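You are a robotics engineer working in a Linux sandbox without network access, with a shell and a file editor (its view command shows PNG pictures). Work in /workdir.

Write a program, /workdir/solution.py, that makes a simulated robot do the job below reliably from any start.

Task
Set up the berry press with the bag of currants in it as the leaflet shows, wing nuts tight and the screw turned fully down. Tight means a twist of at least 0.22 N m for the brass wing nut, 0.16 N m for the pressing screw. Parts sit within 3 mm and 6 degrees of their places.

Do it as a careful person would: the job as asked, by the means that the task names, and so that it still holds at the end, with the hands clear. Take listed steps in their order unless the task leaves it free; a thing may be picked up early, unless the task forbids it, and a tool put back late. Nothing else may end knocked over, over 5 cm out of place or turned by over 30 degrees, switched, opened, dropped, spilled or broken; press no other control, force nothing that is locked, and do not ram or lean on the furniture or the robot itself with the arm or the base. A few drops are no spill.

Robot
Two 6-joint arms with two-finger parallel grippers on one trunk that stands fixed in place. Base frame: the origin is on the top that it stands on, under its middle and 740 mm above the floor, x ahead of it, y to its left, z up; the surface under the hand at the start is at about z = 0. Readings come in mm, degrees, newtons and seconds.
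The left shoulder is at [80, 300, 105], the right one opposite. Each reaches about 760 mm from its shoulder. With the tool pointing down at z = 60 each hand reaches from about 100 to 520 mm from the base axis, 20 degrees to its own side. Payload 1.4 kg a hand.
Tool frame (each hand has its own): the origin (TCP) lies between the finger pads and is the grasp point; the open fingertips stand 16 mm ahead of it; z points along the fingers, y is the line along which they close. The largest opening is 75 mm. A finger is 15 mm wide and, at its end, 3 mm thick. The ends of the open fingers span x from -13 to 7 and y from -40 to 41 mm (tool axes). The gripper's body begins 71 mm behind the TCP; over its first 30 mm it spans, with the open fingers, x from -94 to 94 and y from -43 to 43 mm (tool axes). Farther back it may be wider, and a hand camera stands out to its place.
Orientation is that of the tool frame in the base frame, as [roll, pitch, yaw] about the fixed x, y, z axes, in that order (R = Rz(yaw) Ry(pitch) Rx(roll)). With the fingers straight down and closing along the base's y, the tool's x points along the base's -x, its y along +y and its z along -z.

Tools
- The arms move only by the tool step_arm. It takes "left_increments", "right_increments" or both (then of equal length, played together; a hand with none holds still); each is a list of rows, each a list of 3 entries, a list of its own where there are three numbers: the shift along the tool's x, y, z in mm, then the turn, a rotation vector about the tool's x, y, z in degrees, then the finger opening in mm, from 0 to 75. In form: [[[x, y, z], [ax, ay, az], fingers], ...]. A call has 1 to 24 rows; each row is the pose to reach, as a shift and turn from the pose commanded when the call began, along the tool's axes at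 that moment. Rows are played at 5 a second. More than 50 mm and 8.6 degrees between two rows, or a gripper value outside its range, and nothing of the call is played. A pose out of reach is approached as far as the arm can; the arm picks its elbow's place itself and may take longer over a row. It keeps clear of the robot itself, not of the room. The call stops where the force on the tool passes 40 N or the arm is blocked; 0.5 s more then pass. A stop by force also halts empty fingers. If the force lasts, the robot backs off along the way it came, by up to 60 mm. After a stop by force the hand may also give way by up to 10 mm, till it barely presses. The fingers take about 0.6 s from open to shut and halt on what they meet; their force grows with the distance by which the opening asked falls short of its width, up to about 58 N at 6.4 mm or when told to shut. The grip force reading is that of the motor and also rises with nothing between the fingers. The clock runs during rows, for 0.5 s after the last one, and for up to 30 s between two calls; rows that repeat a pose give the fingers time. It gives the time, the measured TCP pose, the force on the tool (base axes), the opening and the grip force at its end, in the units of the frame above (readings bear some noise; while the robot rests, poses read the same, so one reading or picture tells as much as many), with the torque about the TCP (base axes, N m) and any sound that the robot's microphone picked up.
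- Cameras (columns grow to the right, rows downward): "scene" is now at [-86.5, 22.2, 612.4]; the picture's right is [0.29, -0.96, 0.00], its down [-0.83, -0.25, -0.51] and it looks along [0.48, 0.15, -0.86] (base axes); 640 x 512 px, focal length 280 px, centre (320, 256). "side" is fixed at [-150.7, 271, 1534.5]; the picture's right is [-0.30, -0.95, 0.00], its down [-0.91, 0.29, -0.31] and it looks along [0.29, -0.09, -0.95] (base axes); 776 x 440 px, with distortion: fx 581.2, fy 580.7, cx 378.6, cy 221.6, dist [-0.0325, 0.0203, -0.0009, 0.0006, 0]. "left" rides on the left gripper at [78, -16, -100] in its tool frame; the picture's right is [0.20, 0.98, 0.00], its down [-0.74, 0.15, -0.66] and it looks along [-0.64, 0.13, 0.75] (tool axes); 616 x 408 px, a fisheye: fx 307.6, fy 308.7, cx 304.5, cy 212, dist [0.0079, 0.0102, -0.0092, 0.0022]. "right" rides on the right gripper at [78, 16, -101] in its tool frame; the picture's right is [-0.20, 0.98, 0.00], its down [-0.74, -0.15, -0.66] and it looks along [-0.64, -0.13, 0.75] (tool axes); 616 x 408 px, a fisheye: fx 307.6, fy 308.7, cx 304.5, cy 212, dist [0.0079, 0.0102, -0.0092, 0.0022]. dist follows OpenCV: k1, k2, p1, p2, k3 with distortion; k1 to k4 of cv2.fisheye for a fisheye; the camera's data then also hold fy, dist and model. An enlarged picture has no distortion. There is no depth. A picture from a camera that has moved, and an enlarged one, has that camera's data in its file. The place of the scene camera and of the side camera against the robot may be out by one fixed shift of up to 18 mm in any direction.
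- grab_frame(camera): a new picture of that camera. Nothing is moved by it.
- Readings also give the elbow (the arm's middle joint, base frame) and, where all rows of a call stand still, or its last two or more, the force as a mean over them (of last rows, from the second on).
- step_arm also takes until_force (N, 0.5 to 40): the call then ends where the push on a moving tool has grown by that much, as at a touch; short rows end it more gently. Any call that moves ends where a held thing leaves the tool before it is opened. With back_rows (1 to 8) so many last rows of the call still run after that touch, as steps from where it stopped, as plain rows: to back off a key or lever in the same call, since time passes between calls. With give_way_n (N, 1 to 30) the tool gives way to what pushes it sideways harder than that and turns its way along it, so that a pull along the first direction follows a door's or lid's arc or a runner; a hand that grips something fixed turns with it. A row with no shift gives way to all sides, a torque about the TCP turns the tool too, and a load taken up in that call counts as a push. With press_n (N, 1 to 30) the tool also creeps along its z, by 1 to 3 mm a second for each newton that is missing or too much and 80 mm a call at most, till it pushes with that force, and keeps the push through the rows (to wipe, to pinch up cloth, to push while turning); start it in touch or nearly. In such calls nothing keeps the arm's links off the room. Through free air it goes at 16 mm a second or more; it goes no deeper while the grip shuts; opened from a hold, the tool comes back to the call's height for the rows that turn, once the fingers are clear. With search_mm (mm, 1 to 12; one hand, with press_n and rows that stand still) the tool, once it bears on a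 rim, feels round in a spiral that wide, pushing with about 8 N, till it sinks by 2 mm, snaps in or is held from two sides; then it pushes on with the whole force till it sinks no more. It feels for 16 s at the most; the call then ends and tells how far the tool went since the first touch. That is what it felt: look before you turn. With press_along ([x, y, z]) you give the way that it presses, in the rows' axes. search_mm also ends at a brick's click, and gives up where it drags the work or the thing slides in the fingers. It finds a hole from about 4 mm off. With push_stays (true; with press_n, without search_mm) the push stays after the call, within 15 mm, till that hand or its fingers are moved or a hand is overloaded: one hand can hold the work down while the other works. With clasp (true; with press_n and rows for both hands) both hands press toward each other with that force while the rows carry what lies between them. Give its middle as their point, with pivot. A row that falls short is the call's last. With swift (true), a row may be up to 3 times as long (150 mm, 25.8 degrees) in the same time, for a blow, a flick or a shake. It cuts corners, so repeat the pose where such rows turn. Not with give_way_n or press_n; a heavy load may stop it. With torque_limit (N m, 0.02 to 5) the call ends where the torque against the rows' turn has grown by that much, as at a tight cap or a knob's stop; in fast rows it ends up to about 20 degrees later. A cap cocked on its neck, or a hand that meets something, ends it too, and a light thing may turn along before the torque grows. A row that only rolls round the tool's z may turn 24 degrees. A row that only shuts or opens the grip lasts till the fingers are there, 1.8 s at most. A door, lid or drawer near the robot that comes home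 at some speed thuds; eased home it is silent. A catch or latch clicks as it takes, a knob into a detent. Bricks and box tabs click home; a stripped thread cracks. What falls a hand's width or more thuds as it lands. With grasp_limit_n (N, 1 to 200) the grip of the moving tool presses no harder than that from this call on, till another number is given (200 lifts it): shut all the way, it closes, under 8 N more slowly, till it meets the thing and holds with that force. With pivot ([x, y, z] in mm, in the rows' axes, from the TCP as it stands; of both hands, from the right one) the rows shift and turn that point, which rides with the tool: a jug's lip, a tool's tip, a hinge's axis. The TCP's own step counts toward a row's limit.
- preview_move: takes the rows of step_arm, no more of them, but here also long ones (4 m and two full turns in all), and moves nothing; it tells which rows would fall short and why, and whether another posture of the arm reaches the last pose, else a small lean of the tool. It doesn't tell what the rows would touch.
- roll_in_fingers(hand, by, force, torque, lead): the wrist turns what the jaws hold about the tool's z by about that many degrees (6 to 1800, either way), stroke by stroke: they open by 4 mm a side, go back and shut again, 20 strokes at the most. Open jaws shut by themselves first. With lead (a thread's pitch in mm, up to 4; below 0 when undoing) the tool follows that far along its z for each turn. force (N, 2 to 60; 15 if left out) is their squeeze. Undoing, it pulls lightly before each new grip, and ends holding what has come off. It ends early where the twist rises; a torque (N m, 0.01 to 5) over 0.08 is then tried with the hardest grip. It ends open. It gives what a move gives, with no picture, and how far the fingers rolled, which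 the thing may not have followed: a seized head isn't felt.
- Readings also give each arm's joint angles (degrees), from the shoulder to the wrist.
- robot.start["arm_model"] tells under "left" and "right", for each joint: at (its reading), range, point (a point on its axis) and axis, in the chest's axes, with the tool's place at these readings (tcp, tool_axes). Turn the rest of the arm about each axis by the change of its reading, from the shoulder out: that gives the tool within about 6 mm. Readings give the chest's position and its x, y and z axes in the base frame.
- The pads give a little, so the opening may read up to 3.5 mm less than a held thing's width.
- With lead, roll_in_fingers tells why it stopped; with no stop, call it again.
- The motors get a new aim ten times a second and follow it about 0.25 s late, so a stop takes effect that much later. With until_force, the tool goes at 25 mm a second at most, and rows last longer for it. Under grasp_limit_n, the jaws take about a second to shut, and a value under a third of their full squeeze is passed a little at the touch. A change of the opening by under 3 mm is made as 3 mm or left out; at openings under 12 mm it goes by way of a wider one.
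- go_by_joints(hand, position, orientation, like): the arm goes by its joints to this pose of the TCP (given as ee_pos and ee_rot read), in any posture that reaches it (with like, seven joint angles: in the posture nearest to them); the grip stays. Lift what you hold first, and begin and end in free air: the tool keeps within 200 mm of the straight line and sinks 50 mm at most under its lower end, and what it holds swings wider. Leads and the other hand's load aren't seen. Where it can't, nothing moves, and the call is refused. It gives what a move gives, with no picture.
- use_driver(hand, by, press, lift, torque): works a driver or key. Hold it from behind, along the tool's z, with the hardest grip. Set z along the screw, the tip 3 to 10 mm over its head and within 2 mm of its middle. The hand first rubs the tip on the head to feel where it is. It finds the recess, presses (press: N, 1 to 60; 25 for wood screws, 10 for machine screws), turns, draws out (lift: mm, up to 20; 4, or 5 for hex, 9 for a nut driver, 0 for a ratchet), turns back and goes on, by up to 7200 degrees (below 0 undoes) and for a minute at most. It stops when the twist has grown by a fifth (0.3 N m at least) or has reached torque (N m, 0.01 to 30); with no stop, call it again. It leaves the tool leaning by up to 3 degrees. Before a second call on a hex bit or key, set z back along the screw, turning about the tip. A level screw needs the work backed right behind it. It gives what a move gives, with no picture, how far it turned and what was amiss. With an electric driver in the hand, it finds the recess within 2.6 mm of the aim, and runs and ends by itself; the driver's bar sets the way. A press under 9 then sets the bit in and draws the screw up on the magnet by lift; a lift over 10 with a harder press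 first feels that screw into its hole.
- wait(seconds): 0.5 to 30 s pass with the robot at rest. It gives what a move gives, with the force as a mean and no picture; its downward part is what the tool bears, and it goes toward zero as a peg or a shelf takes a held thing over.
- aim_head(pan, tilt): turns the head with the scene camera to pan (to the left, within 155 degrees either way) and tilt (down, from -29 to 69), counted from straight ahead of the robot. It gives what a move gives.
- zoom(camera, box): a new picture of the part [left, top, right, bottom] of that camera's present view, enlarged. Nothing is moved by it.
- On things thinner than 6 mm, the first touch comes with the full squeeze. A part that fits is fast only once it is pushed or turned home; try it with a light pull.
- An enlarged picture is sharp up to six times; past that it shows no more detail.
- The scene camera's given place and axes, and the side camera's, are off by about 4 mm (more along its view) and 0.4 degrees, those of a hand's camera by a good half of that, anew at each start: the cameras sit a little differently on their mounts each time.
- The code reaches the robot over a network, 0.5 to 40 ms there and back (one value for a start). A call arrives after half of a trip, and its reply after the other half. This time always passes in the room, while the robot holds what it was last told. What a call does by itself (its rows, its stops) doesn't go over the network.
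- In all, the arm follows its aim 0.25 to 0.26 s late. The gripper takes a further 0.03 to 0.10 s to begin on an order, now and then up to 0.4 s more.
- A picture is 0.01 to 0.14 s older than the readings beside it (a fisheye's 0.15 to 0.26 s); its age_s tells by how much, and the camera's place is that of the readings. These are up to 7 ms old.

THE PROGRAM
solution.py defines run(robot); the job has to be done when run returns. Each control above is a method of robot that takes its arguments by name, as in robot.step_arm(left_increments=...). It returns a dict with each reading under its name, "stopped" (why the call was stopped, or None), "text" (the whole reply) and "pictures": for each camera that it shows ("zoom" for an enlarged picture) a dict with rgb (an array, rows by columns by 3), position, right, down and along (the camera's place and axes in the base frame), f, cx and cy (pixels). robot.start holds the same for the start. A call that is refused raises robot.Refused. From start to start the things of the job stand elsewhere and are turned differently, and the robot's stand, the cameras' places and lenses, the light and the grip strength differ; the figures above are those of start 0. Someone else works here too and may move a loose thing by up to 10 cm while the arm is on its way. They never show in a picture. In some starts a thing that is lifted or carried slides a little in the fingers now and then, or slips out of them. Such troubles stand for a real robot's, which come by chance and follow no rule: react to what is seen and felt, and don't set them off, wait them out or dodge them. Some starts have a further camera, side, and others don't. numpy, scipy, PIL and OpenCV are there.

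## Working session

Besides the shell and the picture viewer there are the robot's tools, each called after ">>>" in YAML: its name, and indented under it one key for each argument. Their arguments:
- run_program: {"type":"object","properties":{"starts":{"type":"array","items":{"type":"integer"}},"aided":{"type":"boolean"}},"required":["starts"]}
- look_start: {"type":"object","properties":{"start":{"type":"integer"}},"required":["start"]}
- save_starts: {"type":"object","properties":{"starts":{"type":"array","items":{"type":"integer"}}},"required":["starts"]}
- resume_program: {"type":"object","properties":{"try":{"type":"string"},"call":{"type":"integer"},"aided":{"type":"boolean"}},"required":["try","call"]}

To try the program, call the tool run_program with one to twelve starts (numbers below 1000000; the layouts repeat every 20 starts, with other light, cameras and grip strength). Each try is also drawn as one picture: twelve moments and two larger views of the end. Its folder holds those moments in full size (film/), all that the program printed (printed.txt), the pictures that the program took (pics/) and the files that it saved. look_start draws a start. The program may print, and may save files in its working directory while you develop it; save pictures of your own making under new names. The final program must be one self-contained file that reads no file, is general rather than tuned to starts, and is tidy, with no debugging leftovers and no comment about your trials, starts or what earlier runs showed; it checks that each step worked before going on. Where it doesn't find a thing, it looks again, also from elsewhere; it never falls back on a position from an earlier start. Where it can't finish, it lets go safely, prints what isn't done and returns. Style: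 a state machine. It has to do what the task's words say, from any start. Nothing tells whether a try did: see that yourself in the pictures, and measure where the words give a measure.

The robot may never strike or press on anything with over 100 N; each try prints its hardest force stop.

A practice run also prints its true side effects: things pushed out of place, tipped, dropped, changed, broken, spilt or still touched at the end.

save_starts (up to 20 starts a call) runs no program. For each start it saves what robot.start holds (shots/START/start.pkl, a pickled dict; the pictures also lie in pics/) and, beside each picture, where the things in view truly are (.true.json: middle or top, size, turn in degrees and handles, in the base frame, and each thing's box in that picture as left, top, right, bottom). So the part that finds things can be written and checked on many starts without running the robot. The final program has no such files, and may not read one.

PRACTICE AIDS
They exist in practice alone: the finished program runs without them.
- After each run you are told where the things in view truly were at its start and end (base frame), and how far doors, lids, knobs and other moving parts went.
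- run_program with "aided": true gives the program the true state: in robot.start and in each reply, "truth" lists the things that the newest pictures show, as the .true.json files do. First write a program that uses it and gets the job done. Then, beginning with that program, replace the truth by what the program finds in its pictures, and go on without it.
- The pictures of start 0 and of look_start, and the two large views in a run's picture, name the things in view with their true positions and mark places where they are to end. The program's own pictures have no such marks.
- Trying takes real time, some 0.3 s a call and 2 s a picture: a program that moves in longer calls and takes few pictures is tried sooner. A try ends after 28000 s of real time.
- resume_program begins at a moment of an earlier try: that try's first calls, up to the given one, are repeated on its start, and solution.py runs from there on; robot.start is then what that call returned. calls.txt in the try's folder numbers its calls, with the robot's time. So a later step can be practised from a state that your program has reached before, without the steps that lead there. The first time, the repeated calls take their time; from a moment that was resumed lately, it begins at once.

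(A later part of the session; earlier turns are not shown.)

```bash
cd /workdir/dev; cat src/d_belief.py src/f_rig.py; cat x_dev.py; cat lg tr cf
```

```text
# ---------------------------------------------------------------------------------- the belief

ON_TOP = np.array([1, 1, 0, 0, 0, 1])
ARM_WANDER = np.array([0.9, 0.9, 0.9, 0.25, 0.25, 0.25])


@dataclass
class Place:
    """A thing's pose is its parent's, then the pivot, an uncertain twist about it, and the remainder."""
    parent: str
    pivot: np.ndarray
    remainder: np.ndarray


class Belief:
    """A Kalman filter over the errors of the arms and cameras and the places of the things.

    Methods that take a state also take a stack of states, which gives their derivatives.
    """

    def __init__(self):
        self.state, self.covariance = np.zeros(0), np.zeros((0, 0))
        self.slots, self.places, self.joints = {}, {}, {}
        self.define("head shift", [11, 11, 11])
        self.define("head mount", [3, 3, 5, 0.4, 0.4, 0.4])
        for hand in SIDE:
            self.define(hand + " base", [4, 4, 4, 0.8, 0.8, 0.8], [0, 0, -3, 0, -0.8, 0])
            self.define(hand + " zeros", [1.5, 1.5, 1.5, 2.2, 2.2, 2.2])
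            self.define(hand + " sag", [0, 0.06, 0.06, 0.3, 0.5, 0], [0, 0.1, 0.07, 0.4, 0.7, 0])
            self.define(hand + " wander", ARM_WANDER)
            self.define(hand + " mount", [1.8, 1.8, 3.5, 0.25, 0.25, 0.25])

    def define(self, key, sigmas, mean=0):
        if key not in self.slots:
            self.slots[key] = slice(len(self.state), len(self.state) + len(sigmas))
            self.state, self.covariance = np.pad(self.state, (0, len(sigmas))), np.pad(self.covariance, (0, len(sigmas)))
        slot = self.slots[key]
        self.state[slot] = mean
        self.covariance[slot] = self.covariance[:, slot] = 0
        self.loosen(key, sigmas)

    def loosen(self, key, sigmas):
        self.covariance[self.slots[key], self.slots[key]] += np.diag(np.square(sigmas))

    def value(self, key, state=None):
        return (self.state if state is None else state)[..., self.slots[key]]

    def moved(self, hand, joints):
        """Take an arm's new joint readings. What was known of its small errors fades as it moves."""
        travel = norm(joints - self.joints.get(hand, joints))
        self.joints[hand] = joints
        if travel > 0.02:
            kept, slot = np.exp(-(travel + 1.5) / 30), self.slots[hand + " wander"]
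            self.state[slot] *= kept
            self.covariance[slot] *= kept
            self.covariance[:, slot] *= kept
            self.loosen(hand + " wander", ARM_WANDER * np.sqrt(1 - kept ** 2))

    def base(self, hand, state=None):
        return shoulder(hand) @ shift(z=-105) @ twist(self.value(hand + " base", state)) @ shift(z=105)

    def joint_errors(self, hand, joints, state=None):
        return self.value(hand + " zeros", state) + self.value(hand + " sag", state) * gravity_torques(joints)

    def frames(self, hand, joints=None, state=None):
        """Where an arm's links and tool truly are at these joint readings."""
        joints = self.joints[hand] if joints is None else joints
        frames = links(self.base(hand, state), joints + self.joint_errors(hand, joints, state))
        return frames[:-1] + [frames[-1] @ twist(self.value(hand + " wander", state))]

    def joints_for(self, hand, tool):
        """The joint readings at which the tool truly is at a pose."""
        true = solve(self.base(hand), tool @ inv(twist(self.value(hand + " wander"))))
        return true - self.joint_errors(hand, true - self.joint_errors(hand, true))

    def pose(self, name, state=None):
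        """The pose of a hand's tool or of a thing, in the base frame."""
        if name == "table":
            return HERE
        if name in SIDE:
            return self.frames(name, state=state)[-1]
        place = self.places[name]
        return self.pose(place.parent, state) @ place.pivot @ twist(self.value(name, state)) @ place.remainder

    def relative(self, name, other):
        return inv(self.pose(other)) @ self.pose(name)

    def middle(self, name):
        return apply(self.pose(name), [kind_of(name).shape.centre])[0]

    @property
    def missing(self):
        return [name for name in THINGS if name not in self.places]

    def held_by(self, hand):
        return next((name for name, place in self.places.items() if place.parent == hand), None)

    def eye(self, picture, state=None):
        """The true pose of the camera that has just taken this picture."""
        camera = picture.camera
        if camera == "scene":
            error = shift(*np.moveaxis(self.value("head shift", state), -1, 0))
            return error @ picture.stated @ twist(self.value("head mount", state))
        mount = inv(links(shoulder(camera), self.joints[camera])[-1]) @ picture.stated
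        return self.pose(camera, state) @ mount @ twist(self.value(camera + " mount", state))

    def linearise(self, function):
        """A pose that depends on the state, and the derivative of its twist."""
        pose = function(self.state)
        varied = function(self.state + 1e-3 * np.eye(len(self.state)))
        return pose, untwist(inv(pose) @ varied).T / 1e-3

    def put(self, name, parent, pose, sigmas, about=None):
        """Start afresh with a thing at a pose on its parent, uncertain about a pivot in the parent's axes."""
        pivot = shift(*apply(pose, [kind_of(name).shape.centre])[0]) if about is None else about
        self.places[name] = Place(parent, pivot, inv(pivot) @ pose)
        self.define(name, sigmas)

    def hand_on(self, name, parent, pose, kept, sigmas, about=None):
        """Give a thing a new parent. The twist from this pose on it is kept in part, and else settles to zero."""
        pivot = shift(*pose[:3, 3]) if about is None else about
        place = Place(parent, pivot, inv(pivot) @ pose)

        def offset(state):
            return untwist(inv(self.pose(parent, state) @ pivot) @ self.pose(name, state) @ inv(place.remainder)) * kept

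        mean, slot = offset(self.state), self.slots[name]
        change = np.eye(len(self.state))
        change[slot] = (offset(self.state + 1e-3 * change) - mean).T / 1e-3
        self.state[slot], self.covariance = mean, change @ self.covariance @ change.T
        self.places[name] = place
        self.loosen(name, sigmas)

    def observe(self, slopes, miss, noise):
        gain = np.linalg.solve(slopes @ self.covariance @ slopes.T + noise, slopes @ self.covariance).T
        self.state = self.state + gain @ miss
        self.covariance = self.covariance - gain @ slopes @ self.covariance
        self.covariance = (self.covariance + self.covariance.T) / 2



# ---------------------------------------------------------------------------------- the robot

ROW_SHIFT, ROW_TURN, ROWS_PER_CALL, ROWS_PER_SECOND = 48, 8.3, 24, 5


class Rig:
    """The robot's controls. It keeps each tool's commanded pose, its aim, and gives the readings to the belief."""

    def __init__(self, robot, belief):
        self.robot, self.belief = robot, belief
        self.reply, self.read, self.gap = None, {}, {}
        self.asked_gap = dict.fromkeys(SIDE, WIDE_OPEN)
        self.take(robot.start)
        self.aim = dict(self.read)
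        self.view = Picture("scene", robot.start["pictures"]["scene"])

    def take(self, reply):
        self.reply = reply
        for hand in SIDE:
            pose = shift(*reply[hand + "_ee_pos"])
            pose[:3, :3] = Rotation.from_euler("xyz", reply[hand + "_ee_rot"], degrees=True).as_matrix()
            self.read[hand], self.gap[hand] = pose, reply[hand + "_finger_gap"]
            joints = solve(shoulder(hand), pose)
            if np.isfinite(joints).all():
                self.belief.moved(hand, joints)
        return reply

    def force(self, hand):
        return np.array(self.reply[hand + "_ft_force"])

    def play(self, hand, ends, limits=(ROW_SHIFT, ROW_TURN), **options):
        """Command tool poses, given as the readings would give them. Returns why it stopped, or None."""
        if not np.isfinite(ends).all():
            raise Trouble("a pose is out of reach")
        poses = [self.aim[hand]]
        for end in ends:
            step = untwist(inv(poses[-1]) @ end)
            count = int((norm(step.reshape(2, 3)) / limits).max()) + 1
            poses += list(poses[-1] @ twist(np.linspace(0, 1, count + 1)[1:, None] * step))
        for first in range(1, len(poses), ROWS_PER_CALL):
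            some = np.array(poses[first:first + ROWS_PER_CALL])
            rows = [[row[:3], row[3:], float(self.asked_gap[hand])] for row in untwist(inv(self.aim[hand]) @ some).tolist()]
            try:
                self.take(self.robot.step_arm(**{hand + "_increments": rows}, **options))
            except self.robot.Refused as refusal:
                raise Trouble(f"a move was refused: {refusal}") from refusal
            lost = self.reply["stopped"] or "out of reach" in self.reply["text"]
            self.aim[hand] = self.read[hand] if lost else some[-1]
            if self.reply["stopped"]:
                return self.reply["stopped"]
        return None

    def travel(self, hand, waypoints, strides):
        """Move through free air along straight lines in joint space, by so many mm a row."""
        self.aim[hand], poses = self.read[hand], []
        for (start, end), stride in zip(itertools.pairwise([self.belief.joints[hand], *waypoints]), strides):
            fine = links(shoulder(hand), np.linspace(start, end, 60))[-1]
            moves = untwist(inv(fine[:-1]) @ fine[1:])
            sizes = np.maximum(norm(moves[:, :3]) / stride, norm(moves[:, 3:]) / min(ROW_TURN, stride / 3))
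            rows = np.r_[0, np.cumsum(sizes + 1e-9)]
            shares = np.interp(np.linspace(0, rows[-1], int(1.05 * rows[-1]) + 2)[1:], rows, np.linspace(0, 1, 60))
            poses += list(links(shoulder(hand), start + shares[:, None] * (end - start))[-1])
        stopped = self.play(hand, poses + poses[-1:])
        if stopped:
            raise Trouble(f"the {hand} arm was stopped: {stopped}")
        self.settle(hand)

    def go(self, hand, joints, above_all=False):
        """Move to these joint readings by a way that is clear for the arm and for what it holds."""
        held = self.belief.held_by(hand)
        load = apply(self.belief.relative(held, hand), kind_of(held).shape.cloud(7)) if held else None
        gap = self.gap[hand] if held else self.asked_gap[hand]
        route = Room(self.belief, hand, above_all=above_all).route(joints, gap, load) if joint_room(joints) > 0 else None
        if route is None:
            raise Trouble(f"there is no clear way for the {hand} arm")
        out, across, back = route
        self.travel(hand, out + across + back, [13] * len(out) + [30 if held else ROW_SHIFT] * len(across) + [13] * len(back))

    def parked(self, hand):
        return norm(self.belief.joints[hand] - park_joints(hand)) < 10

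    def park(self, hand):
        if not self.parked(hand):
            self.go(hand, park_joints(hand), True)

    def readings_for(self, hand, tools):
        return links(shoulder(hand), self.belief.joints_for(hand, tools))[-1]

    def offset(self, hand):
        """Where the tool truly is, less where it is read to be."""
        return self.belief.pose(hand)[:3, 3] - self.read[hand][:3, 3]

    def settle(self, hand, trust=0.45):
        """In free air, where the tool rests shows where its command aims, but for the scatter of friction."""
        error = untwist(inv(self.aim[hand]) @ self.read[hand])
        self.aim[hand] = self.aim[hand] @ twist(np.interp(norm(error[:3]), (1, 4), (trust, 0.85)) * error)

    def line(self, hand, ends, speed, **options):
        """Move the aim in straight lines to one pose or several. Returns why it stopped, or None."""
        return self.play(hand, np.reshape(ends, (-1, 4, 4)).repeat(2, 0), (speed / ROWS_PER_SECOND, 5), **options)

    def glide(self, hand, tool, speed=60, hop=0):
        """Bring the tool to a pose close by, through free air.

        Coming down on it from a hop leaves the joints' friction as it is on the further way down.
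        """
        stopped = self.line(hand, self.readings_for(hand, shift(z=[hop, 0] if hop else [0]) @ tool), speed)
        if stopped:
            raise Trouble(f"the {hand} arm was stopped: {stopped}")
        self.settle(hand, 0.85 if hop else 0.55)

    def nudge(self, hand, offset, speed=30, **options):
        """Shift the aim, whatever the tool touches. Returns why it stopped, or None."""
        return self.line(hand, shift(*offset) @ self.aim[hand], speed, **options)

    def feel(self, hand):
        """Bear down on the rim that the load stands on, and feel round for the hole."""
        self.relax(hand)
        self.play(hand, [self.aim[hand]] * 4, press_n=6, search_mm=3, press_along=(-self.aim[hand][2, :3]).tolist())
        self.aim[hand] = self.read[hand]

    def relax(self, hand):
        """Stop pushing: take the aim back to where the tool is."""
        if norm(self.aim[hand][:3, 3] - self.read[hand][:3, 3]) > 1.5:
            self.line(hand, self.read[hand], 30)

    def grip(self, hand, gap, rows=1, **options):
        self.asked_gap[hand] = gap
        self.play(hand, [self.aim[hand]] * rows, **options)
        return self.gap[hand]

    def pause(self, seconds):
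        self.take(self.robot.wait(seconds=seconds))

    def picture(self, camera):
        return Picture(camera, self.robot.grab_frame(camera=camera)["pictures"][camera])

    def close_up(self, point, radius):
        """An enlarged picture of the scene camera round a point. The head turns there if need be."""
        def frame():
            centre = apply(inv(self.belief.eye(self.view)), [point])[0]
            pixels = self.view.project(centre + radius * np.vstack([np.eye(3), -np.eye(3)]))
            return pixels.min(0), pixels.max(0)

        if not self.view.shows(np.array(frame()), 0).all():
            ray = np.array(point) - (0, 0, self.view.stated[2, 3])
            pan, tilt = np.degrees([np.arctan2(ray[1], ray[0] + 80), np.arctan2(-ray[2], norm(ray[:2]) + 80)])
            self.take(self.robot.aim_head(pan=float(pan), tilt=float(min(tilt, 66))))
            self.view = self.picture("scene")
        low, high = frame()
        size = self.view.size * np.clip(((high - low) / self.view.size).max(), 1 / 6, 1)
        corner = np.clip((low + high - size) / 2, 0, self.view.size - size)
        reply = self.robot.zoom(camera="scene", box=[*corner.tolist(), *(corner + size).tolist()])
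        return Picture("scene", reply["pictures"]["zoom"])
# ======================= development hooks
import pickle as _pk, time as _tm, glob as _gl, os as _os, sys as _sys, types as _ty, traceback as _tb, json as _js
np.set_printoptions(precision=1,suppress=True,linewidth=200)
_CFG=_js.load(open('/workdir/dev/cfg.json'))
_LOG=open('log.txt','w',buffering=1); _S={'n':0,'t':0.,'pic':0}
def log(*a): print(f"[{_S['n']} {_S['t']:.0f}]",*a,file=_LOG)
def _f(v): return ' '.join(f'{x:.1f}' for x in v)
class _Proxy:
    def __init__(s,r): s._r=r; s.start=r.start; s.Refused=r.Refused
    def __getattr__(s,k):
        def call(**a):
            r=getattr(s._r,k)(**a); _S['n']+=1
            _S['t']=r.get('time',_S['t'])
            if r.get('truth'): _S['truth']=r['truth']
            if k not in('grab_frame','zoom','aim_head'):
                h=a.get('hand') or ('left' if 'left_increments' in a else 'right'); rows=a.get(h+'_increments')
                opt=' '.join(f'{x}={np.round(y,2) if not isinstance(y,str) else y}' for x,y in a.items() if not x.endswith('increments'))
                extra=[l for l in r['text'].split('\n') if l and not l.startswith(('left_','right_','time','chest','head','left joints allow','right joints allow'))]
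                log('  >',k,h[0],(f'{len(rows)}r {_f(rows[-1][0])} | {_f(rows[-1][1])} g{rows[-1][2]:.0f}' if rows else ''),opt or '','@',_f(r[h+'_ee_pos']),'F',_f(r[h+'_ft_force']),'M',' '.join(f'{x:.2f}' for x in r[h+'_moment']),'gap',r[h+'_finger_gap'],r[h+'_grasp_force'],(r['stopped'] or '')[:130],' / '.join(l for l in extra if not l.startswith(('stopped in','stops so far')))[:300])
            return r
        return call
def _draw(eyes,pic,name,tag):
    b=eyes.belief; im=pic.rgb.copy()
    if name in b.places:
        T=inv(b.eye(pic))@b.pose(name); f=Fit(pic,kind_of(name).shape,T,np.zeros((6,6)),eyes.cover(pic,name))
        for u,v in f.trace(T)[1].round().astype(int): im[v,u]=(0,255,255)
    _os.makedirs('ov',exist_ok=True); cv2.imwrite(f"ov/{_S['n']:04d}_{name.replace(' ','')}_{tag}.jpg",im[:,:,::-1],[1,92])
_m0,_ab0,_id0=Eyes.match,Eyes.absorb,Eyes.identify
def _match(s,p,n):
    r=_m0(s,p,n); _S['m']=r; return r
def _absorb(s,*m): _S['m']=m; return _ab0(s,*m)
def _seer(f0):
    def _measure(s,p,n,*a,**k):
        ok=f0(s,p,n,*a,**k); f,pose=_S['m'][:2]; b=s.belief; par=b.places[n].parent
        c=shift(*kind_of(n).shape.centre)
        log('    see',p.camera[0],n,'OK' if ok else 'NO',f'q{f.quality:.2f} n{f.points} inn {_f(untwist(inv(pose@c)@f.pose@c))}' if f else '',f'| on {par} {_f(b.value(n))}',f"| press {_f(untwist(b.relative(n,'press')))}" if 'press' in b.places and n!='press' and norm(b.relative(n,'press')[:2,3])<125 else f'| at {_f(b.pose(n)[:3,3])}')
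        if _CFG.get('draw') and (n not in('press',) or not ok or _CFG['draw']>1): _draw(s,p,n,'ok' if ok else 'no')
        return ok
    return _measure
def _identify(s,n,v):
    ok=_id0(s,n,v); log('    identify',n,(f"q{_S['m'][0].quality:.2f} " if _S['m'][0] else '')+_f(s.belief.middle(n)) if ok else 'NO'); return ok
Eyes.match,Eyes.absorb,Eyes.identify,Eyes.measure,Eyes.follow=_match,_absorb,_identify,_seer(Eyes.measure),_seer(Eyes.follow)
class _P(_pk.Pickler):
    def persistent_id(s,o):
        if isinstance(o,_Proxy): return 'robot'
        if isinstance(o,type) and globals().get(o.__name__) is o and o.__module__==__name__: return 'c:'+o.__name__
class _U(_pk.Unpickler):
    def persistent_load(s,i): return s.robot if i=='robot' else globals()[i[2:]]
def _save(job,state):
    _os.makedirs('st',exist_ok=True); rig=job.rig; reply=rig.reply; rig.reply={k:v for k,v in reply.items() if k!='pictures'}
    view=rig.view; v=Picture.__new__(Picture); v.__dict__.update({k:x for k,x in view.__dict__.items() if k not in('image','edges')}); v.rgb=None; rig.view=v
    with open(f"st/{_S['n']:04d}_{_S['t']:.2f}_{state}.pkl",'wb') as f: _P(f).dump(job)
    rig.reply,rig.view=reply,view
def _wrap_state(name):
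    f0=getattr(Job,name)
    def f(s,*a):
        if not a:
            if _S.get('saved')!=_S['n'] and _sys._getframe(1).f_code.co_name=='run': _save(s,name); _S['saved']=_S['n']
            m=s.move
            log('==',name,'|',s.step.title if s.step else 'END',s.name,(f'{m.hand} lean {m.grasp.lean} w{m.grasp.width} cost {m.cost:.1f} final {m.final}' if m and name=='approach' else ''),f'wall {_tm.time()-_S["w"]:.0f}')
            if name=='plan' and len(s.done)>=_CFG.get('stop',99): return None
        try: return f0(s,*a)
        except Trouble as e: log('!! Trouble',e); raise
    f.__name__=name; setattr(Job,name,f)
for _n in _CFG['states']:
    if hasattr(Job,_n): _wrap_state(_n)
def run(robot):
    _S['w']=_tm.time(); r=_Proxy(robot); t=robot.start['time']; _S['t']=t
    try:
        if t<0.5: job=Job(r); job.run()
        else:
            start=_os.getcwd().split('_start')[-1].split('_')[0]; best=None
            for f in sorted(_gl.glob(f'/workdir/runs/*_start{start}/st/*.pkl')+_gl.glob(f'/workdir/runs/*_start{start}_*/st/*.pkl')):
                n,tt,state=_os.path.basename(f)[:-4].split('_',2)
                if abs(float(tt)-t)<0.9 and int(n)==_CFG.get('call',int(n)):
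                    u=_U(open(f,'rb')); u.robot=r; j=u.load()
                    d=sum(norm(j.rig.read[h][:3,3]-robot.start[h+'_ee_pos']) for h in SIDE if h+'_ee_pos' in robot.start)+abs(float(tt)-t)
                    if best is None or d<=best[0]: best=(d,f,j,int(n),state)
            d,f,job,_S['n'],state=best; log('resumed',f,d); state=_CFG.get('state') or state
            for k,v in _CFG.get('set',{}).items(): job.__dict__.setdefault(k,eval(v))
            job.begin=getattr(job,state) if hasattr(job,state) else _ty.MethodType(globals()[state],job); b=job.begin; del job.begin
            Job.begin=lambda s:b(); job.run()
    except Exception as e: log(_tb.format_exc()); print(repr(e)[:200])
    log('FINAL',{k:_f(untwist(job.belief.relative(v,'press'))) for k,v in job.done.items()})
    print('done',len(job.done),dict(job.troubles),dict(job.corrections),f"sim {_S['t']:.0f} wall {_tm.time()-_S['w']:.0f} calls {_S['n']} rss {__import__('resource').getrusage(0).ru_maxrss>>10}")
#!/bin/bash
# lg run from to [grep -v pattern]
awk -v a=$2 -v b=$3 '{n=substr($1,2)+0} n>=a && n<=b' /workdir/runs/$1/log.txt | grep -vE "${4:-ZZZZ}" | sed 's/> step_arm />/; s/  */ /g; s/| -*0.0 -*0.0 -*0.0 g/g/; s/stopped in row/STOP/; s/the force on the tool changed by as much as was asked.*/force/; s/ | on [a-z]* [-0-9. ]*|/ |/' | cut -c1-${W:-200}
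#!/bin/bash
# compact trace: tr run from to name-regex
awk -v a=$2 -v b=$3 '{n=substr($1,2)+0} n>=a && n<=b' /workdir/runs/$1/log.txt | grep -E "see . ($4)|  > |==|!!" | sed 's/> step_arm />/; s/  */ /g; s/| -*0.0 -*0.0 -*0.0 g/g/; s/ M .* gap/ gap/; s/stopped in row \([0-9]*\) ([a-z ]*): the force on the tool changed.*/STOP\1/; s/ wall.*//; s/see \(.\) \(.*\) \(OK\|NO\) \(q[0-9.]*\).*| \(press\|at\)/=> \1 \2 \3 \4/; s/ @ [-0-9. ]* F/ F/' | awk '/=>/{sub(/^\[[0-9 ]*\]/,""); printf "%s",$0; next}{printf "\n%s",$0}' | cut -c1-${W:-220}; echo
#!/usr/bin/env python3
import json,sys
c=json.load(open('/workdir/dev/cfg.json'))
for k in ('call','state','set'): c.pop(k,None)
c['stop']=99
for a in sys.argv[1:]:
    k,v=a.split('=',1)
    try: c[k]=json.loads(v)
    except ValueError: c[k]=v
json.dump(c,open('/workdir/dev/cfg.json','w'))
```

```bash
cd /workdir/dev; cat src/c_vision.py
```

```text
# ---------------------------------------------------------------------------------- pictures

EDGE_BINS = 8
EDGE_CONTRAST = 0.05


def edge_maps(image, spread):
    """For each direction of an edge's normal, how clearly such an edge lies near each pixel."""
    gx, gy = (cv2.Sobel(image, cv2.CV_32F, *order, scale=0.25) for order in ((1, 0), (0, 1)))
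    xx, yy, xy = (cv2.transform(a * b, np.ones((1, 3))) for a, b in ((gx, gx), (gy, gy), (gx, gy)))
    power, angle = cv2.magnitude(xx - yy, 2 * xy), cv2.phase(xx - yy, 2 * xy)
    strength = power / (power + EDGE_CONTRAST ** 2)
    disc = cv2.getStructuringElement(cv2.MORPH_ELLIPSE, (2 * spread + 1,) * 2)
    maps = np.stack([cv2.GaussianBlur(cv2.dilate(
        strength * np.maximum(np.cos(angle - np.float32(2 * np.pi * k / EDGE_BINS)), 0) ** 2, disc), (0, 0), 0.6 * spread)
        for k in range(EDGE_BINS)])
    return maps - 0.5 * maps.mean(0)


def edge_bin(normals):
    return np.round(np.arctan2(normals[..., 1], normals[..., 0]) * EDGE_BINS / np.pi).astype(int) % EDGE_BINS


class Picture:
    """A camera's picture. Points and poses given to it are in the camera's axes."""

    def __init__(self, camera, data):
        self.camera, self.rgb = camera, data["rgb"]
        self.size = np.array(self.rgb.shape[1::-1])
        self.focal = np.array([data["f"], data.get("fy", data["f"])])
        self.centre = np.array([data["cx"], data["cy"]]) - 0.5
        self.fisheye = data["dist"] if data.get("model") == "fisheye" else None
        u, _, v = np.linalg.svd(np.array([data["right"], data["down"], data["along"]]).T)
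        self.stated = shift(*data["position"])
        self.stated[:3, :3] = u @ v

    @cached_property
    def image(self):
        return cv2.GaussianBlur(np.sqrt(self.rgb.astype(np.float32) / 255), (0, 0), 0.7)

    @cached_property
    def edges(self):
        return edge_maps(self.image, 2)

    def project(self, points):
        if self.fisheye is None:
            return points[..., :2] / np.maximum(points[..., 2:], 1e-3) * self.focal + self.centre
        off_axis = norm(points[..., :2]) + 1e-9
        angle = np.arctan2(off_axis, points[..., 2])
        bent = angle * np.polyval([*self.fisheye[::-1], 1], np.minimum(angle ** 2, 2.5))
        return points[..., :2] * (bent / off_axis)[..., None] * self.focal + self.centre

    def shows(self, pixels, border=5):
        return ((pixels > border) & (pixels < self.size - 1 - border)).all(-1)

    def motion(self, pose, points):
        """How far each point of a body moves in the picture with each number of the body's twist."""
        steps = apply(pose @ twist(np.eye(6) * 0.01), points)
        return np.moveaxis(self.project(steps) - self.project(apply(pose, points)), 0, -1) / 0.01

    def crossings(self, pixels, normals, reach):
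        """Along each normal, the offsets of the edges that cross it and how clear they are."""
        offsets = np.arange(-reach - 2, reach + 3.0)
        profile = 0
        for aside in (-1.5, 0, 1.5):
            line = (pixels + aside * normals[:, ::-1] * (1, -1))[:, None] + normals[:, None] * offsets[:, None]
            profile = profile + cv2.remap(self.image, line.astype(np.float32), None, cv2.INTER_LINEAR,
                                          borderMode=cv2.BORDER_REPLICATE) / 3
        slope = norm(profile[:, 2:] - profile[:, :-2])
        before, at, after = slope[:, :-2], slope[:, 1:-1], slope[:, 2:]
        peak = (at > before) & (at >= after)
        return (offsets[2:-2] + peak * 0.5 * (before - after) / np.minimum(before - 2 * at + after, -1e-9),
                peak * at ** 2 / (at ** 2 + EDGE_CONTRAST ** 2))


def hidden(points, bodies):
    """Which points the bodies, pairs of a shape and its pose, hide from an eye at the origin."""
    result = np.zeros(len(points), bool)
    ranges = norm(points)
    rays = (points / ranges[:, None]).astype(np.float32)
    for shape, pose in bodies:
        near = np.flatnonzero(~result & (norm(np.cross(rays, apply(pose, [shape.centre]))) < shape.radius))
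        if not len(near):
            continue
        corners, normals = apply(pose, shape.corners), shape.normals @ pose[:3, :3].T
        heights = (corners[shape.faces[:, 0]] * normals).sum(1)
        facing = np.flatnonzero(heights < 0)
        a, b, c = corners[shape.faces[facing]].swapaxes(0, 1)
        ray, face = np.nonzero(np.logical_and.reduce(
            [rays[near] @ np.cross(u, v).T.astype(np.float32) <= 0 for u, v in ((a, b), (b, c), (c, a))]))
        ray, face = near[ray], facing[face]
        slant = np.minimum((rays[ray] * normals[face]).sum(1), -1e-9)
        behind = ranges[ray] - heights[face] / slant
        result[ray[(behind > 0.4) & (behind * -slant > 0.05)]] = True
    return result


def behind_balls(points, centres, radii):
    ranges = norm(points)[:, None]
    along = points @ centres.T / ranges
    return ((norm(centres) ** 2 - along ** 2 < radii ** 2) & (along > 0) & (along < ranges)).any(1)


def outline(shape, pose, spacing):
    """Points of a body's creases and contours that an eye at the origin sees, and their tangents."""
    eye = inv(pose)[:3, 3]
    facing = ((eye - shape.corners[shape.faces[:, 0]]) * shape.normals).sum(1) > 0
    first, second = facing[shape.edges[:, 2]], facing[shape.edges[:, 3]]
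    start, end = shape.corners[shape.edges[(first != second) | (first & (shape.edges[:, 4] > 0)), :2]].swapaxes(0, 1)
    rays = (start + end) / 2 - eye
    lengths = norm(np.cross(end - start, rays)) / norm(rays) + 1e-9
    total = np.r_[0, np.cumsum(lengths)]
    marks = np.arange(spacing / 2, total[-1], spacing)
    edge = np.searchsorted(total, marks) - 1
    tangents = (end - start)[edge]
    points = start[edge] + tangents * ((marks - total[edge]) / lengths[edge])[:, None]
    seen = ~hidden(apply(pose, points), [(shape, pose)])
    return points[seen], (tangents / norm(tangents)[:, None])[seen]


@dataclass
class Match:
    """A body's pose in a picture, the information on its twist, and the share of its edges that were found."""
    pose: np.ndarray
    information: np.ndarray
    quality: float
    points: int


class Fit:
    """Fits a shape to a picture, near an expected pose with a given covariance of its twist."""

    def __init__(self, picture, shape, pose, covariance, covered):
        self.picture, self.shape, self.pose, self.covered = picture, shape, pose, covered
        self.covariance = covariance + 1e-6 * np.eye(6)
        distance = norm(apply(pose, [shape.centre]))[0]
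        self.spacing = max(2.5 * distance / picture.focal[0], shape.radius / 45)

    def trace(self, pose):
        """The visible edge points, their pixels and their normals in the picture."""
        points, tangents = outline(self.shape, pose, self.spacing)
        seen = apply(pose, points)
        pixels = self.picture.project(seen)
        keep = self.picture.shows(pixels) & (seen[:, 2] > 15)
        keep[keep] = ~self.covered(seen[keep])
        along = self.picture.project(apply(pose, (points + 0.05 * tangents)[keep])) - pixels[keep]
        return points[keep], pixels[keep], along[:, ::-1] * (-1, 1) / (norm(along)[:, None] + 1e-12)

    def guesses(self):
        """The best twists on a lattice over the ways in which the body's picture is uncertain."""
        points, pixels, normals = self.trace(self.pose)
        if len(points) < 12:
            return []
        some = slice(None, None, len(points) // 150 + 1)
        points, pixels, normals = points[some], pixels[some], normals[some]
        root = np.linalg.cholesky(self.covariance)
        motion = self.picture.motion(self.pose, points) @ root
        _, spreads, modes = np.linalg.svd(np.einsum("ni,nij->nj", normals, motion) / np.sqrt(len(points)), False)
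        if spreads[0] < 1:
            return [np.zeros(6)]
        step = 1.5
        while np.prod(2 * np.round(3.2 * spreads / step) + 1) > 30000:
            step *= 1.15
        counts = np.round(3.2 * spreads / step)
        lattice = np.stack(np.meshgrid(*[np.arange(-n, n + 1) * step / s for n, s in zip(counts, spreads + 1e-9)]), -1)
        lattice = lattice.reshape(-1, 6)
        lattice = lattice[norm(lattice) < 4]
        moved = (lattice @ modes).astype(np.float32) @ motion.reshape(-1, 6).T.astype(np.float32)
        moved = np.clip(moved.reshape(len(lattice), -1, 2) + (pixels + 0.5).astype(np.float32), 0, self.picture.size - 1)
        moved = moved.astype(np.int32)
        scores = self.picture.edges[edge_bin(normals), moved[..., 1], moved[..., 0]].mean(1) - 0.003 * norm(lattice) ** 2
        found, least = [], scores.max() - 0.06
        while len(found) < 3 and scores.max() > least:
            best = lattice[scores.argmax()]
            found.append(root @ (best @ modes))
            scores[norm((lattice - best) * spreads) < 2.5 * step] = -1
        return found

    def refine(self, guess):
        prior = np.linalg.inv(self.covariance)
        for widths in ((3, 2), (1.4, 1), (0.8, 0.8)):
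            pose = self.pose @ twist(guess)
            points, pixels, normals = self.trace(pose)
            if len(points) < 12:
                return None
            slopes = np.einsum("ni,nij->nj", normals, self.picture.motion(pose, points))
            offsets, clarity = self.picture.crossings(pixels, normals, int(3 * widths[0] + 2))
            change = np.zeros(6)
            for width in np.repeat(widths, 4):
                misses = offsets - (slopes @ change)[:, None]
                votes = clarity * np.exp(-0.5 * (misses / width) ** 2)
                weights = 1 / (votes.sum(1) + 0.15) / max(width, 1) ** 2
                information = slopes.T @ (slopes * (weights * votes.sum(1))[:, None])
                pull = slopes.T @ (weights * (votes * misses).sum(1))
                change += np.linalg.solve(information + prior, pull - prior @ (guess + change))
            guess = untwist(inv(self.pose) @ pose @ twist(change))
        unbiased = np.linalg.solve(information + 0.05 * np.eye(6), prior @ guess)
        quality = (clarity * (abs(misses) < 1.2)).max(1).mean()
        return Match(self.pose @ twist(guess + unbiased), information, quality, len(points))

    def best(self):
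        matches = filter(None, map(self.refine, self.guesses()))
        return max(matches, key=lambda match: match.quality, default=None)


COLOURS = ("green", "purple", "brass", "dark", "steel", "pale")


def colour_maps(rgb):
    """How much each pixel has of each colour, judged against the wood of the table."""
    red, green, blue = np.moveaxis(np.log(cv2.blur(rgb, (3, 3)) + np.float32(8)), -1, 0)
    tints = np.stack([green - red, blue - green, (red + green + blue) / 3])
    wood = (abs(tints[:2] + 0.3) < 0.2).all(0)
    if wood.any():
        wood &= tints[2] >= np.percentile(tints[2][wood], 40)
        tints -= np.median(tints[:, wood], 1)[:, None, None]
    greener, bluer, lighter = tints
    excess = (greener - 0.35, np.minimum(bluer - greener, bluer) - 0.14, -bluer - 0.33,
              np.minimum(-lighter - 0.3, 0.22 - greener),
              np.minimum.reduce([-lighter - 0.1, greener + bluer - 0.08, 0.4 - greener]),
              np.minimum.reduce([greener - 0.12, bluer - 0.1, lighter + 0.4]))
    return np.clip(0.5 + 6 * np.stack(excess), 0, 1)


@cache
def template(kind, rest, bearing, height):
    """Edge points, their tangents and surface points of a thing at rest, seen from a direction."""
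    shape, pose = kind.shape, centred(kind, rest)
    eye = turn(Z, bearing) @ turn(Y, -height) @ shift(600)
    points, tangents = outline(shape, inv(eye) @ pose, shape.radius / 15)
    surface = shape.cloud(shape.radius / 6)
    surface = surface[~hidden(apply(inv(eye) @ pose, surface), [(shape, inv(eye) @ pose)])]
    some, few = (np.linspace(0, len(rows) - 1, count).astype(int) for rows, count in ((points, 72), (surface, 24)))
    return np.vstack([apply(pose, points[some]), apply(pose, points[some] + tangents[some]), apply(pose, surface[few])])


def centred(kind, rest):
    """The pose of a thing that lies on the table with its middle over the origin."""
    middle = apply(kind.rests[rest], [kind.shape.centre])[0]
    return shift(-middle[0], -middle[1]) @ kind.rests[rest]


class TopView:
    """A picture laid flat on the table, in which things are sought at every place and turn within a square."""
    SIZE, LEVEL, CELL, STEP = 528, 15, 120, 4
    FULL, UNSEEN = 100, 22

    def __init__(self, picture, eye, covered, centre, reach, margin):
        self.picture, self.eye, self.centre, self.reach = picture, eye[:3, 3], np.array(centre[:2]), reach
        self.corner, self.pixel = self.centre - reach - margin, 2 * (reach + margin) / self.SIZE
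        axis = np.arange(self.SIZE) * self.pixel
        points = apply(inv(eye) @ shift(*self.corner, self.LEVEL), np.stack(np.meshgrid(axis, axis, [0]), -1)[:, :, 0])
        pixels = picture.project(points).astype(np.float32)
        edges = edge_maps(cv2.remap(picture.image, pixels, None, cv2.INTER_LINEAR), 3)
        colours = [cv2.remap(layer, pixels, None, cv2.INTER_LINEAR) for layer in colour_maps(picture.rgb)]
        self.maps = np.round(self.FULL * np.concatenate([edges, colours])).astype(np.int8)
        self.maps[:, ~picture.shows(pixels, 3)] = self.UNSEEN
        self.rays = points[2::5, 2::5].copy()
        self.hide(covered)

    def hide(self, covered):
        """Leave out what something else covers."""
        unseen = covered(self.rays.reshape(-1, 3)).reshape(self.rays.shape[:2]).astype(np.uint8)
        unseen = cv2.resize(unseen, self.maps.shape[1:], interpolation=cv2.INTER_NEAREST)
        self.maps[:, cv2.dilate(unseen, np.ones((5, 5), np.uint8)) > 0] = self.UNSEEN

    def search(self, kind, rest):
        """Candidates for a thing, as pairs of a score and a pose."""
        count = int(np.ceil(2 * self.reach / self.CELL))
        offsets = (np.arange(count) + 0.5) * 2 * self.reach / count - self.reach
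        found = []
        for offset in itertools.product(offsets, offsets):
            cell = self.centre + offset
            span = self.reach / count + kind.shape.radius
            low, high = (np.maximum((cell + side * span - self.corner) / self.pixel, 0).astype(int) for side in (-1, 1))
            colour = self.maps[EDGE_BINS + COLOURS.index(kind.colour or "dark"), low[1]:high[1], low[0]:high[0]]
            if (colour > 0.6 * self.FULL).sum() * self.pixel ** 2 > 0.05 * kind.shape.radius ** 2:
                found += self.search_cell(kind, rest, cell, self.reach / count)
        return found

    def search_cell(self, kind, rest, cell, reach):
        period = kind.period if abs(kind.rests[rest][2, 2]) > 0.999 else 360
        yaws = np.linspace(0, period, int(period * min(kind.shape.radius, 100) / 400) + 1, endpoint=False)
        eye = self.eye - (*cell, 0)
        bearing, height = np.degrees([np.arctan2(eye[1], eye[0]), np.arctan2(eye[2], norm(eye[:2]))])
        points = apply(turn(Z, yaws), [template(kind, rest, round((bearing - yaw) / 20) * 20 % 360,
                                                round(height / 14) * 14) for yaw in yaws])
        scale = (eye[2] - self.LEVEL) / np.maximum(eye[2] - points[..., 2:], 30)
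        flat = eye[:2] + (points[..., :2] - eye[:2]) * scale
        layers = np.full(points.shape[:2], EDGE_BINS + COLOURS.index(kind.colour or "dark"))
        layers[:, 72:144] = edge_bin((flat[:, 72:144] - flat[:, :72])[..., ::-1] * (-1, 1))
        steps = np.arange(-reach, reach + self.STEP, self.STEP)
        index = ((flat + cell - self.corner)[:, 72:, :, None] + scale[:, 72:, :, None] * steps) / self.pixel + 0.5
        index = np.clip(index, 0, self.SIZE - 1).astype(np.int32)
        rows = ((layers[:, 72:, None] * self.SIZE + index[:, :, 1]) * self.SIZE).astype(np.int32)
        scores = np.empty((len(yaws), len(steps), len(steps)))
        for k in range(len(yaws)):
            values = self.maps.take(rows[k, :, None, :] + index[k, :, 0, :, None])
            edges, colour = (part.sum(0, np.int16) / (len(part) * self.FULL) for part in (values[:72], values[72:]))
            scores[k] = edges * (np.minimum(0.4 + colour, 1) if kind.colour else 1)
        found = []
        for _ in range(2):
            k, i, j = np.unravel_index(scores.argmax(), scores.shape)
            pose = shift(cell[0] + steps[i], cell[1] + steps[j]) @ turn(Z, yaws[k]) @ centred(kind, rest)
            found.append((scores[k, i, j], pose))
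            scores[:, np.hypot(*np.ix_(steps - steps[i], steps - steps[j])) < 25] = -1
        return found
```

```bash
cd /workdir/dev; for s in 28 29 30 31 32 33 34 35; do echo "--- $s"; grep -E "!!" /workdir/runs/030_start$s/log.txt | cut -c1-150 | head -12; done; ls /workdir/runs/030_start28; du -sh /workdir/runs; df -h /workdir | tail -1
```

```text
--- 28
[110 158] !! Trouble the half has slipped out of the fingers
[139 201] !! Trouble the left arm was stopped: stopped in row 6 (left hand): the held thing left the tool; the commanded pose is now the measured one
[177 252] !! Trouble the half is not to be seen
[219 309] !! Trouble the half is not to be seen
[261 365] !! Trouble the half is not to be seen
[303 421] !! Trouble the half is not to be seen
[345 478] !! Trouble the half is not to be seen
[387 534] !! Trouble the half is not to be seen
--- 29
[113 176] !! Trouble the half does not go into its place
[117 185] !! Trouble the half is not to be seen in the fingers
[120 191] !! Trouble the half is not to be seen in the fingers
[124 201] !! Trouble the half is not to be seen in the fingers
[127 203] !! Trouble the half is not to be seen in the fingers
[130 205] !! Trouble the half is not to be seen in the fingers
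[133 207] !! Trouble the half is not to be seen in the fingers
[186 260] !! Trouble the half does not go into its place
--- 30
--- 31
--- 32
[198 254] !! Trouble the right arm was stopped: stopped in row 13 (right hand): the held thing left the tool; the commanded pose is now the measured o
[240 307] !! Trouble the pin is not to be seen
[281 360] !! Trouble the pin is not to be seen
[322 414] !! Trouble the pin is not to be seen
[363 467] !! Trouble the pin is not to be seen
[404 520] !! Trouble the pin is not to be seen
[445 573] !! Trouble the pin is not to be seen
[486 626] !! Trouble the pin is not to be seen
--- 33
[670 1032] !! Trouble the screw is not to be seen in its place
--- 34
--- 35
[62 100] !! Trouble the left arm was stopped: stopped in row 5 (left hand): the held thing left the tool; the commanded pose is now the measured one
[177 255] !! Trouble the half does not go into its place
[304 383] !! Trouble the pin does not go into its place
[307 386] !! Trouble the lugs are not in line
[310 389] !! Trouble the lugs are not in line
[313 392] !! Trouble the lugs are not in line
[316 395] !! Trouble the lugs are not in line
[319 398] !! Trouble the lugs are not in line
[322 400] !! Trouble the lugs are not in line
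[325 403] !! Trouble the lugs are not in line
[327 406] !! Trouble the lugs are not in line
[327 406] !! Trouble the lugs are not in line
calls.txt
film
film.png
log.txt
ov
pics
printed.txt
solution.py
st
2.6G	/workdir/runs
/dev/vda        252G  4.1G   78G   6% /
```

```bash
cd /workdir/dev; W=210 ./lg 030_start28 84 141 'see . press'
```

```text
[84 127] see l half 2 OK q0.71 n811 inn -0.2 -0.3 0.1 -0.1 -0.1 -0.1 | at 126.8 509.8 0.0
[85 129] >l 5r 3.3 -0.6 18.5 | 0.1 -0.0 -0.1 g22 @ 114.8 559.6 99.4 F 0.1 -3.3 -1.2 M -0.01 0.06 0.01 gap 22.8 0.0 
[86 129] see l half 2 OK q0.67 n784 inn 0.2 0.2 -0.0 -0.1 -0.1 0.0 | at 126.7 509.8 0.0
[87 130] >l 3r 0.0 0.0 0.0 g0 grasp_limit_n=60 @ 114.7 559.6 99.5 F 0.2 2.0 1.4 M 0.01 0.02 0.00 gap 6.2 53.3 
[88 131] >l 4r -5.9 0.1 -24.3 g0 @ 114.4 560.9 122.9 F 0.9 -0.2 -3.6 M 0.09 0.08 0.03 gap 6.2 53.5 
[89 131] see l half 2 OK q0.74 n786 inn -0.4 0.1 0.6 -0.4 0.5 -0.2 | at 125.5 512.3 24.0
[89 131] == carry | left half half 2 wall 192
[90 140] >l 22r -149.3 -295.0 -6.0 | -7.5 -0.6 -19.4 g0 @ 314.8 299.0 163.3 F 1.4 -0.1 -0.3 M -0.02 0.07 -0.02 gap 6.2 52.9 
[91 140] see l grid OK q0.87 n444 inn -1.1 0.2 -1.1 -0.3 0.2 0.2 | press 0.0 0.4 29.8 0.3 -0.2 -180.0
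[91 140] see l half 2 OK q0.71 n772 inn 0.2 0.3 0.4 0.2 -0.1 0.1 | press -3.0 3.4 69.9 0.3 0.2 89.6
[91 140] == fit | left half half 2 wall 207
[92 142] >l 5r 4.3 -2.8 20.3 | 0.2 -0.1 -0.4 g0 @ 316.3 299.7 142.8 F 2.5 0.1 0.5 M 0.00 0.11 -0.02 gap 6.2 52.3 
[93 142] see l grid OK q0.85 n524 inn -0.8 -0.1 -0.8 -0.5 0.3 0.4 | press 0.2 0.5 29.7 0.3 -0.1 -179.9
[93 142] see l half 2 OK q0.70 n783 inn -0.3 0.5 -0.2 0.1 0.0 -0.0 | press -1.7 3.4 48.8 0.4 0.3 89.9
[94 143] >l 4r 3.9 -3.4 11.1 | 0.1 -0.3 -0.2 g0 @ 317.2 296.7 132.1 F 0.9 -0.2 -0.4 M -0.01 0.09 -0.04 gap 6.2 53.0 
[95 143] see l grid OK q0.83 n576 inn -0.3 0.2 -0.5 -0.4 0.2 0.3 | press 0.3 0.4 29.6 0.4 0.1 -179.8
[95 143] see l half 2 OK q0.72 n729 inn 0.2 -0.2 0.2 0.0 0.0 -0.0 | press -0.3 1.0 38.3 0.3 0.1 90.0
[96 145] >l 2r 0.6 -0.6 0.9 | 0.1 -0.1 -0.0 g0 @ 317.3 296.4 130.9 F 3.0 -0.6 0.3 M -0.01 0.11 -0.04 gap 6.2 53.0 
[97 145] see l grid OK q0.84 n538 inn -0.7 -0.1 -1.0 -0.4 0.4 0.2 | press 0.4 0.4 29.5 0.5 0.2 -179.8
[97 145] see l half 2 OK q0.72 n731 inn -0.1 0.0 0.0 0.0 0.1 0.0 | press -0.3 0.4 37.6 0.2 0.1 90.1
[97 145] == release | left half half 2 wall 215
[98 146] >l 1r 0.0 0.0 0.0 g22 @ 317.3 296.1 130.9 F 1.0 1.0 -0.9 M 0.03 0.04 0.02 gap 22.3 0.0 
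[99 147] >l 5r -5.1 1.5 -39.8 | 0.0 0.0 0.1 g22 @ 316.4 293.2 170.9 F -2.1 1.2 -1.7 M -0.01 -0.01 0.00 gap 22.3 0.1 
[99 147] == check | left half half 2 wall 217
[100 147] see l half 2 OK q0.73 n766 inn 0.2 -0.3 0.6 -0.1 -0.2 0.2 | press 0.2 0.2 36.7 0.1 -0.2 90.2
[100 147] == plan | right half half 2 wall 219
[100 147] == approach | right half half 1 left lean 16 w6.4 cost 5.2 final False wall 220
[101 150] >l 7r 118.0 96.9 7.4 | -1.0 1.4 -2.4 g22 @ 170.0 314.0 135.1 F 0.9 -1.7 0.7 M 0.05 -0.06 0.02 gap 22.3 0.0 
[102 150] see l half 1 OK q0.67 n576 inn -0.6 0.7 -0.3 -0.0 -0.4 0.3 | at 210.0 272.6 0.0
[102 150] == grasp | right half half 1 wall 223
[103 152] >l 4r 2.5 -1.1 21.7 | -0.3 0.3 0.1 g22 @ 169.5 316.4 113.8 F 0.3 0.2 0.2 M 0.02 0.02 -0.01 gap 22.3 0.2 
[104 152] see l half 1 OK q0.65 n665 inn -0.4 0.3 0.5 -0.2 0.2 -0.3 | at 210.0 272.1 0.0
[105 154] >l 5r 0.4 -2.5 18.1 | 0.3 -0.5 0.2 g22 @ 173.8 316.2 96.0 F -0.9 0.1 -0.6 M -0.01 -0.04 -0.06 gap 22.3 0.1 
[106 154] see l half 1 OK q0.69 n679 inn 0.3 -0.2 0.4 -0.1 0.1 0.0 | at 209.9 272.2 0.0
[107 155] >l 2r -0.7 0.7 -0.1 | 0.2 -0.3 -0.1 g22 @ 174.0 317.7 96.4 F -0.4 -0.7 -0.1 M 0.00 0.07 0.01 gap 22.3 0.1 
[108 155] see l half 1 OK q0.68 n661 inn -0.4 -0.5 0.2 -0.0 0.2 0.1 | at 210.0 272.3 -0.0
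[109 156] >l 3r 0.0 0.0 0.0 g0 grasp_limit_n=60 @ 174.0 317.9 96.2 F 0.0 -1.2 0.2 M 0.01 0.05 0.00 gap 6.2 53.1 
[110 158] >l 4r -6.3 1.0 -24.2 g0 @ 175.7 318.2 120.6 F -0.6 -0.3 -0.9 M 0.04 -0.01 0.03 gap 0.0 38.0 STOP 4 (left hand): the held thing left the tool; the commanded pose is now the measured one 
[110 158] !! Trouble the half has slipped out of the fingers
[110 158] == recover | right half half 1 wall 232
[111 160] > wait r seconds=1 @ -205.2 -699.4 176.9 F -0.7 0.0 -0.8 M 0.01 0.02 -0.02 gap 75.0 0.0 
[111 160] == hunt | right half half 1 wall 233
[112 164] >l 22r 89.6 534.3 -61.7 | -39.8 -18.1 -80.9 g0 @ -217.7 695.3 179.5 F 0.1 0.3 0.5 M -0.01 0.02 -0.02 gap 0.0 37.3 
[113 164] identify half 1 q0.44 187.1 284.6 45.0
[113 164] == plan | right half half 1 wall 238
[113 164] == approach | right half half 1 left lean 16 w6.4 cost 5.2 final False wall 239
[114 171] >l 20r 436.8 -102.8 -310.0 | 39.9 18.4 81.7 g22 @ 176.7 314.3 136.9 F 0.7 0.6 -0.3 M -0.04 0.01 -0.05 gap 22.1 0.1 
[115 171] see l half 1 OK q0.69 n573 inn 0.5 0.5 0.6 -0.3 -0.0 0.3 | at 211.5 274.3 0.0
[115 171] == grasp | right half half 1 wall 245
[116 173] >l 4r 5.1 3.2 22.0 | -0.6 0.2 -0.4 g22 @ 171.1 319.3 113.5 F 0.9 -1.7 0.6 M 0.03 0.01 0.01 gap 22.1 0.0 
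[117 173] see l half 1 OK q0.66 n666 inn -0.3 -0.1 -0.0 0.0 0.2 -0.0 | at 211.7 274.3 -0.0
[118 175] >l 5r 0.1 -3.0 17.9 | 0.3 -0.4 0.2 g22 @ 176.0 319.3 95.7 F 0.3 1.1 1.5 M -0.02 0.08 0.01 gap 22.1 0.0 
[119 175] see l half 1 OK q0.69 n668 inn 0.0 0.1 0.2 -0.0 0.0 -0.2 | at 211.6 274.2 0.0
[120 176] >l 3r 0.0 0.0 -0.0 g0 grasp_limit_n=60 @ 175.9 319.5 95.7 F -1.0 -1.0 -0.1 M 0.02 -0.02 -0.02 gap 6.2 52.7 
[121 178] >l 4r -6.2 1.1 -24.2 g0 @ 177.2 319.3 119.7 F -0.5 2.0 -4.3 M 0.02 -0.01 -0.03 gap 6.2 52.9 
[122 178] see l half 1 OK q0.65 n636 inn 0.1 -0.3 0.4 0.3 0.2 0.2 | at 212.6 274.5 24.4
[122 178] == carry | right half half 1 wall 254
[123 182] >l 13r -101.7 134.1 30.1 | -22.4 1.7 -77.9 g0 @ 184.3 488.0 122.0 F -1.1 -0.9 -3.5 M 0.00 0.08 -0.02 gap 6.2 53.2 
[124 182] see l half 1 OK q0.74 n636 inn -0.2 0.2 0.5 -0.2 0.0 0.0 | at 229.0 521.0 25.3
[124 182] == fit | right half half 1 wall 262
[125 184] >l 6r 6.6 -4.9 23.7 | 0.4 0.0 -0.1 g0 @ 188.7 491.8 97.9 F -0.2 1.1 -0.1 M -0.02 0.04 0.03 gap 6.2 52.7 
[126 184] see l half 1 OK q0.71 n645 inn -0.5 0.1 -0.1 -0.0 -0.0 0.0 | at 234.4 525.3 1.8
[126 184] == release | right half half 1 wall 265
[127 184] >l 1r -0.0 0.0 0.0 g22 @ 189.2 491.6 98.1 F 0.7 1.7 1.4 M -0.03 0.07 0.02 gap 22.3 0.0 
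[128 186] >l 5r -5.8 0.8 -40.0 | 0.1 -0.1 0.1 g22 @ 193.5 488.6 137.6 F -1.9 -1.1 -2.1 M 0.01 -0.03 0.00 gap 22.3 0.0 
[129 186] see l half 1 OK q0.74 n587 inn -0.4 -0.2 0.8 -0.0 -0.2 0.3 | at 234.8 525.2 0.6
[129 186] == plan | right half half 1 wall 269
[129 186] == approach | right half half 1 left lean 16 w6.4 cost 1.9 final True wall 269
[130 190] >l 18r 34.8 -24.6 -10.9 | 30.8 0.2 108.2 g22 @ 231.4 464.9 137.3 F -1.2 -1.1 -0.7 M -0.02 0.05 0.04 gap 22.3 0.2 
[131 190] see l half 1 OK q0.66 n951 inn -0.7 -0.2 0.1 0.1 0.3 -0.4 | at 235.2 525.8 0.7
[131 190] == grasp | right half half 1 wall 274
[132 192] >l 4r 2.5 1.4 22.3 | -0.0 -0.4 0.8 g22 @ 233.0 465.6 115.2 F 0.3 1.7 0.4 M -0.02 0.05 0.00 gap 22.3 0.1 
[133 192] see l half 1 OK q0.65 n933 inn 0.1 0.1 -0.4 -0.0 0.1 -0.0 | at 235.2 525.7 0.6
[134 194] >l 5r 1.5 0.9 18.7 | -0.0 -0.2 0.2 g22 @ 236.7 467.6 96.5 F 1.4 1.2 0.8 M -0.02 0.04 -0.01 gap 22.3 0.1 
[135 194] see l half 1 OK q0.67 n906 inn -0.4 -0.6 -0.1 0.1 0.1 0.2 | at 235.0 526.0 0.6
[136 195] >l 3r 0.0 0.0 0.0 g0 grasp_limit_n=60 @ 236.8 467.7 96.4 F -1.4 -1.4 0.4 M -0.01 0.03 -0.01 gap 6.2 53.1 
[137 197] >l 4r -5.9 0.1 -24.3 g0 @ 237.2 467.5 120.1 F -0.4 -1.2 -3.2 M 0.01 -0.07 -0.03 gap 6.2 53.1 
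[138 197] see l half 1 OK q0.70 n785 inn 0.1 -0.0 0.8 -0.3 0.5 0.2 | at 235.2 526.1 25.0
[138 197] == carry | right half half 1 wall 284
[139 201] >l 24r -123.6 -281.8 -46.4 | -4.6 -2.8 -29.4 g0 @ 252.6 369.1 221.7 F -1.2 0.1 -0.8 M -0.01 0.01 0.01 gap 0.0 37.9 STOP 6 (left hand): the held thing left the tool; the commanded pose is now the measu
[139 201] !! Trouble the left arm was stopped: STOP 6 (left hand): the held thing left the tool; the commanded pose is now the measured one
[139 201] == recover | right half half 1 wall 291
[140 203] > wait r seconds=1 @ -205.1 -699.2 177.1 F -0.2 -0.2 -0.2 M 0.00 -0.02 0.00 gap 75.0 0.0 
[140 203] == hunt | right half half 1 wall 293
[141 207] >l 20r 392.8 406.5 -81.5 | -56.2 -8.4 -98.9 g0 @ -215.9 691.4 179.7 F 2.3 -4.6 -2.3 M -0.04 0.00 -0.02 gap 0.0 37.3 
```

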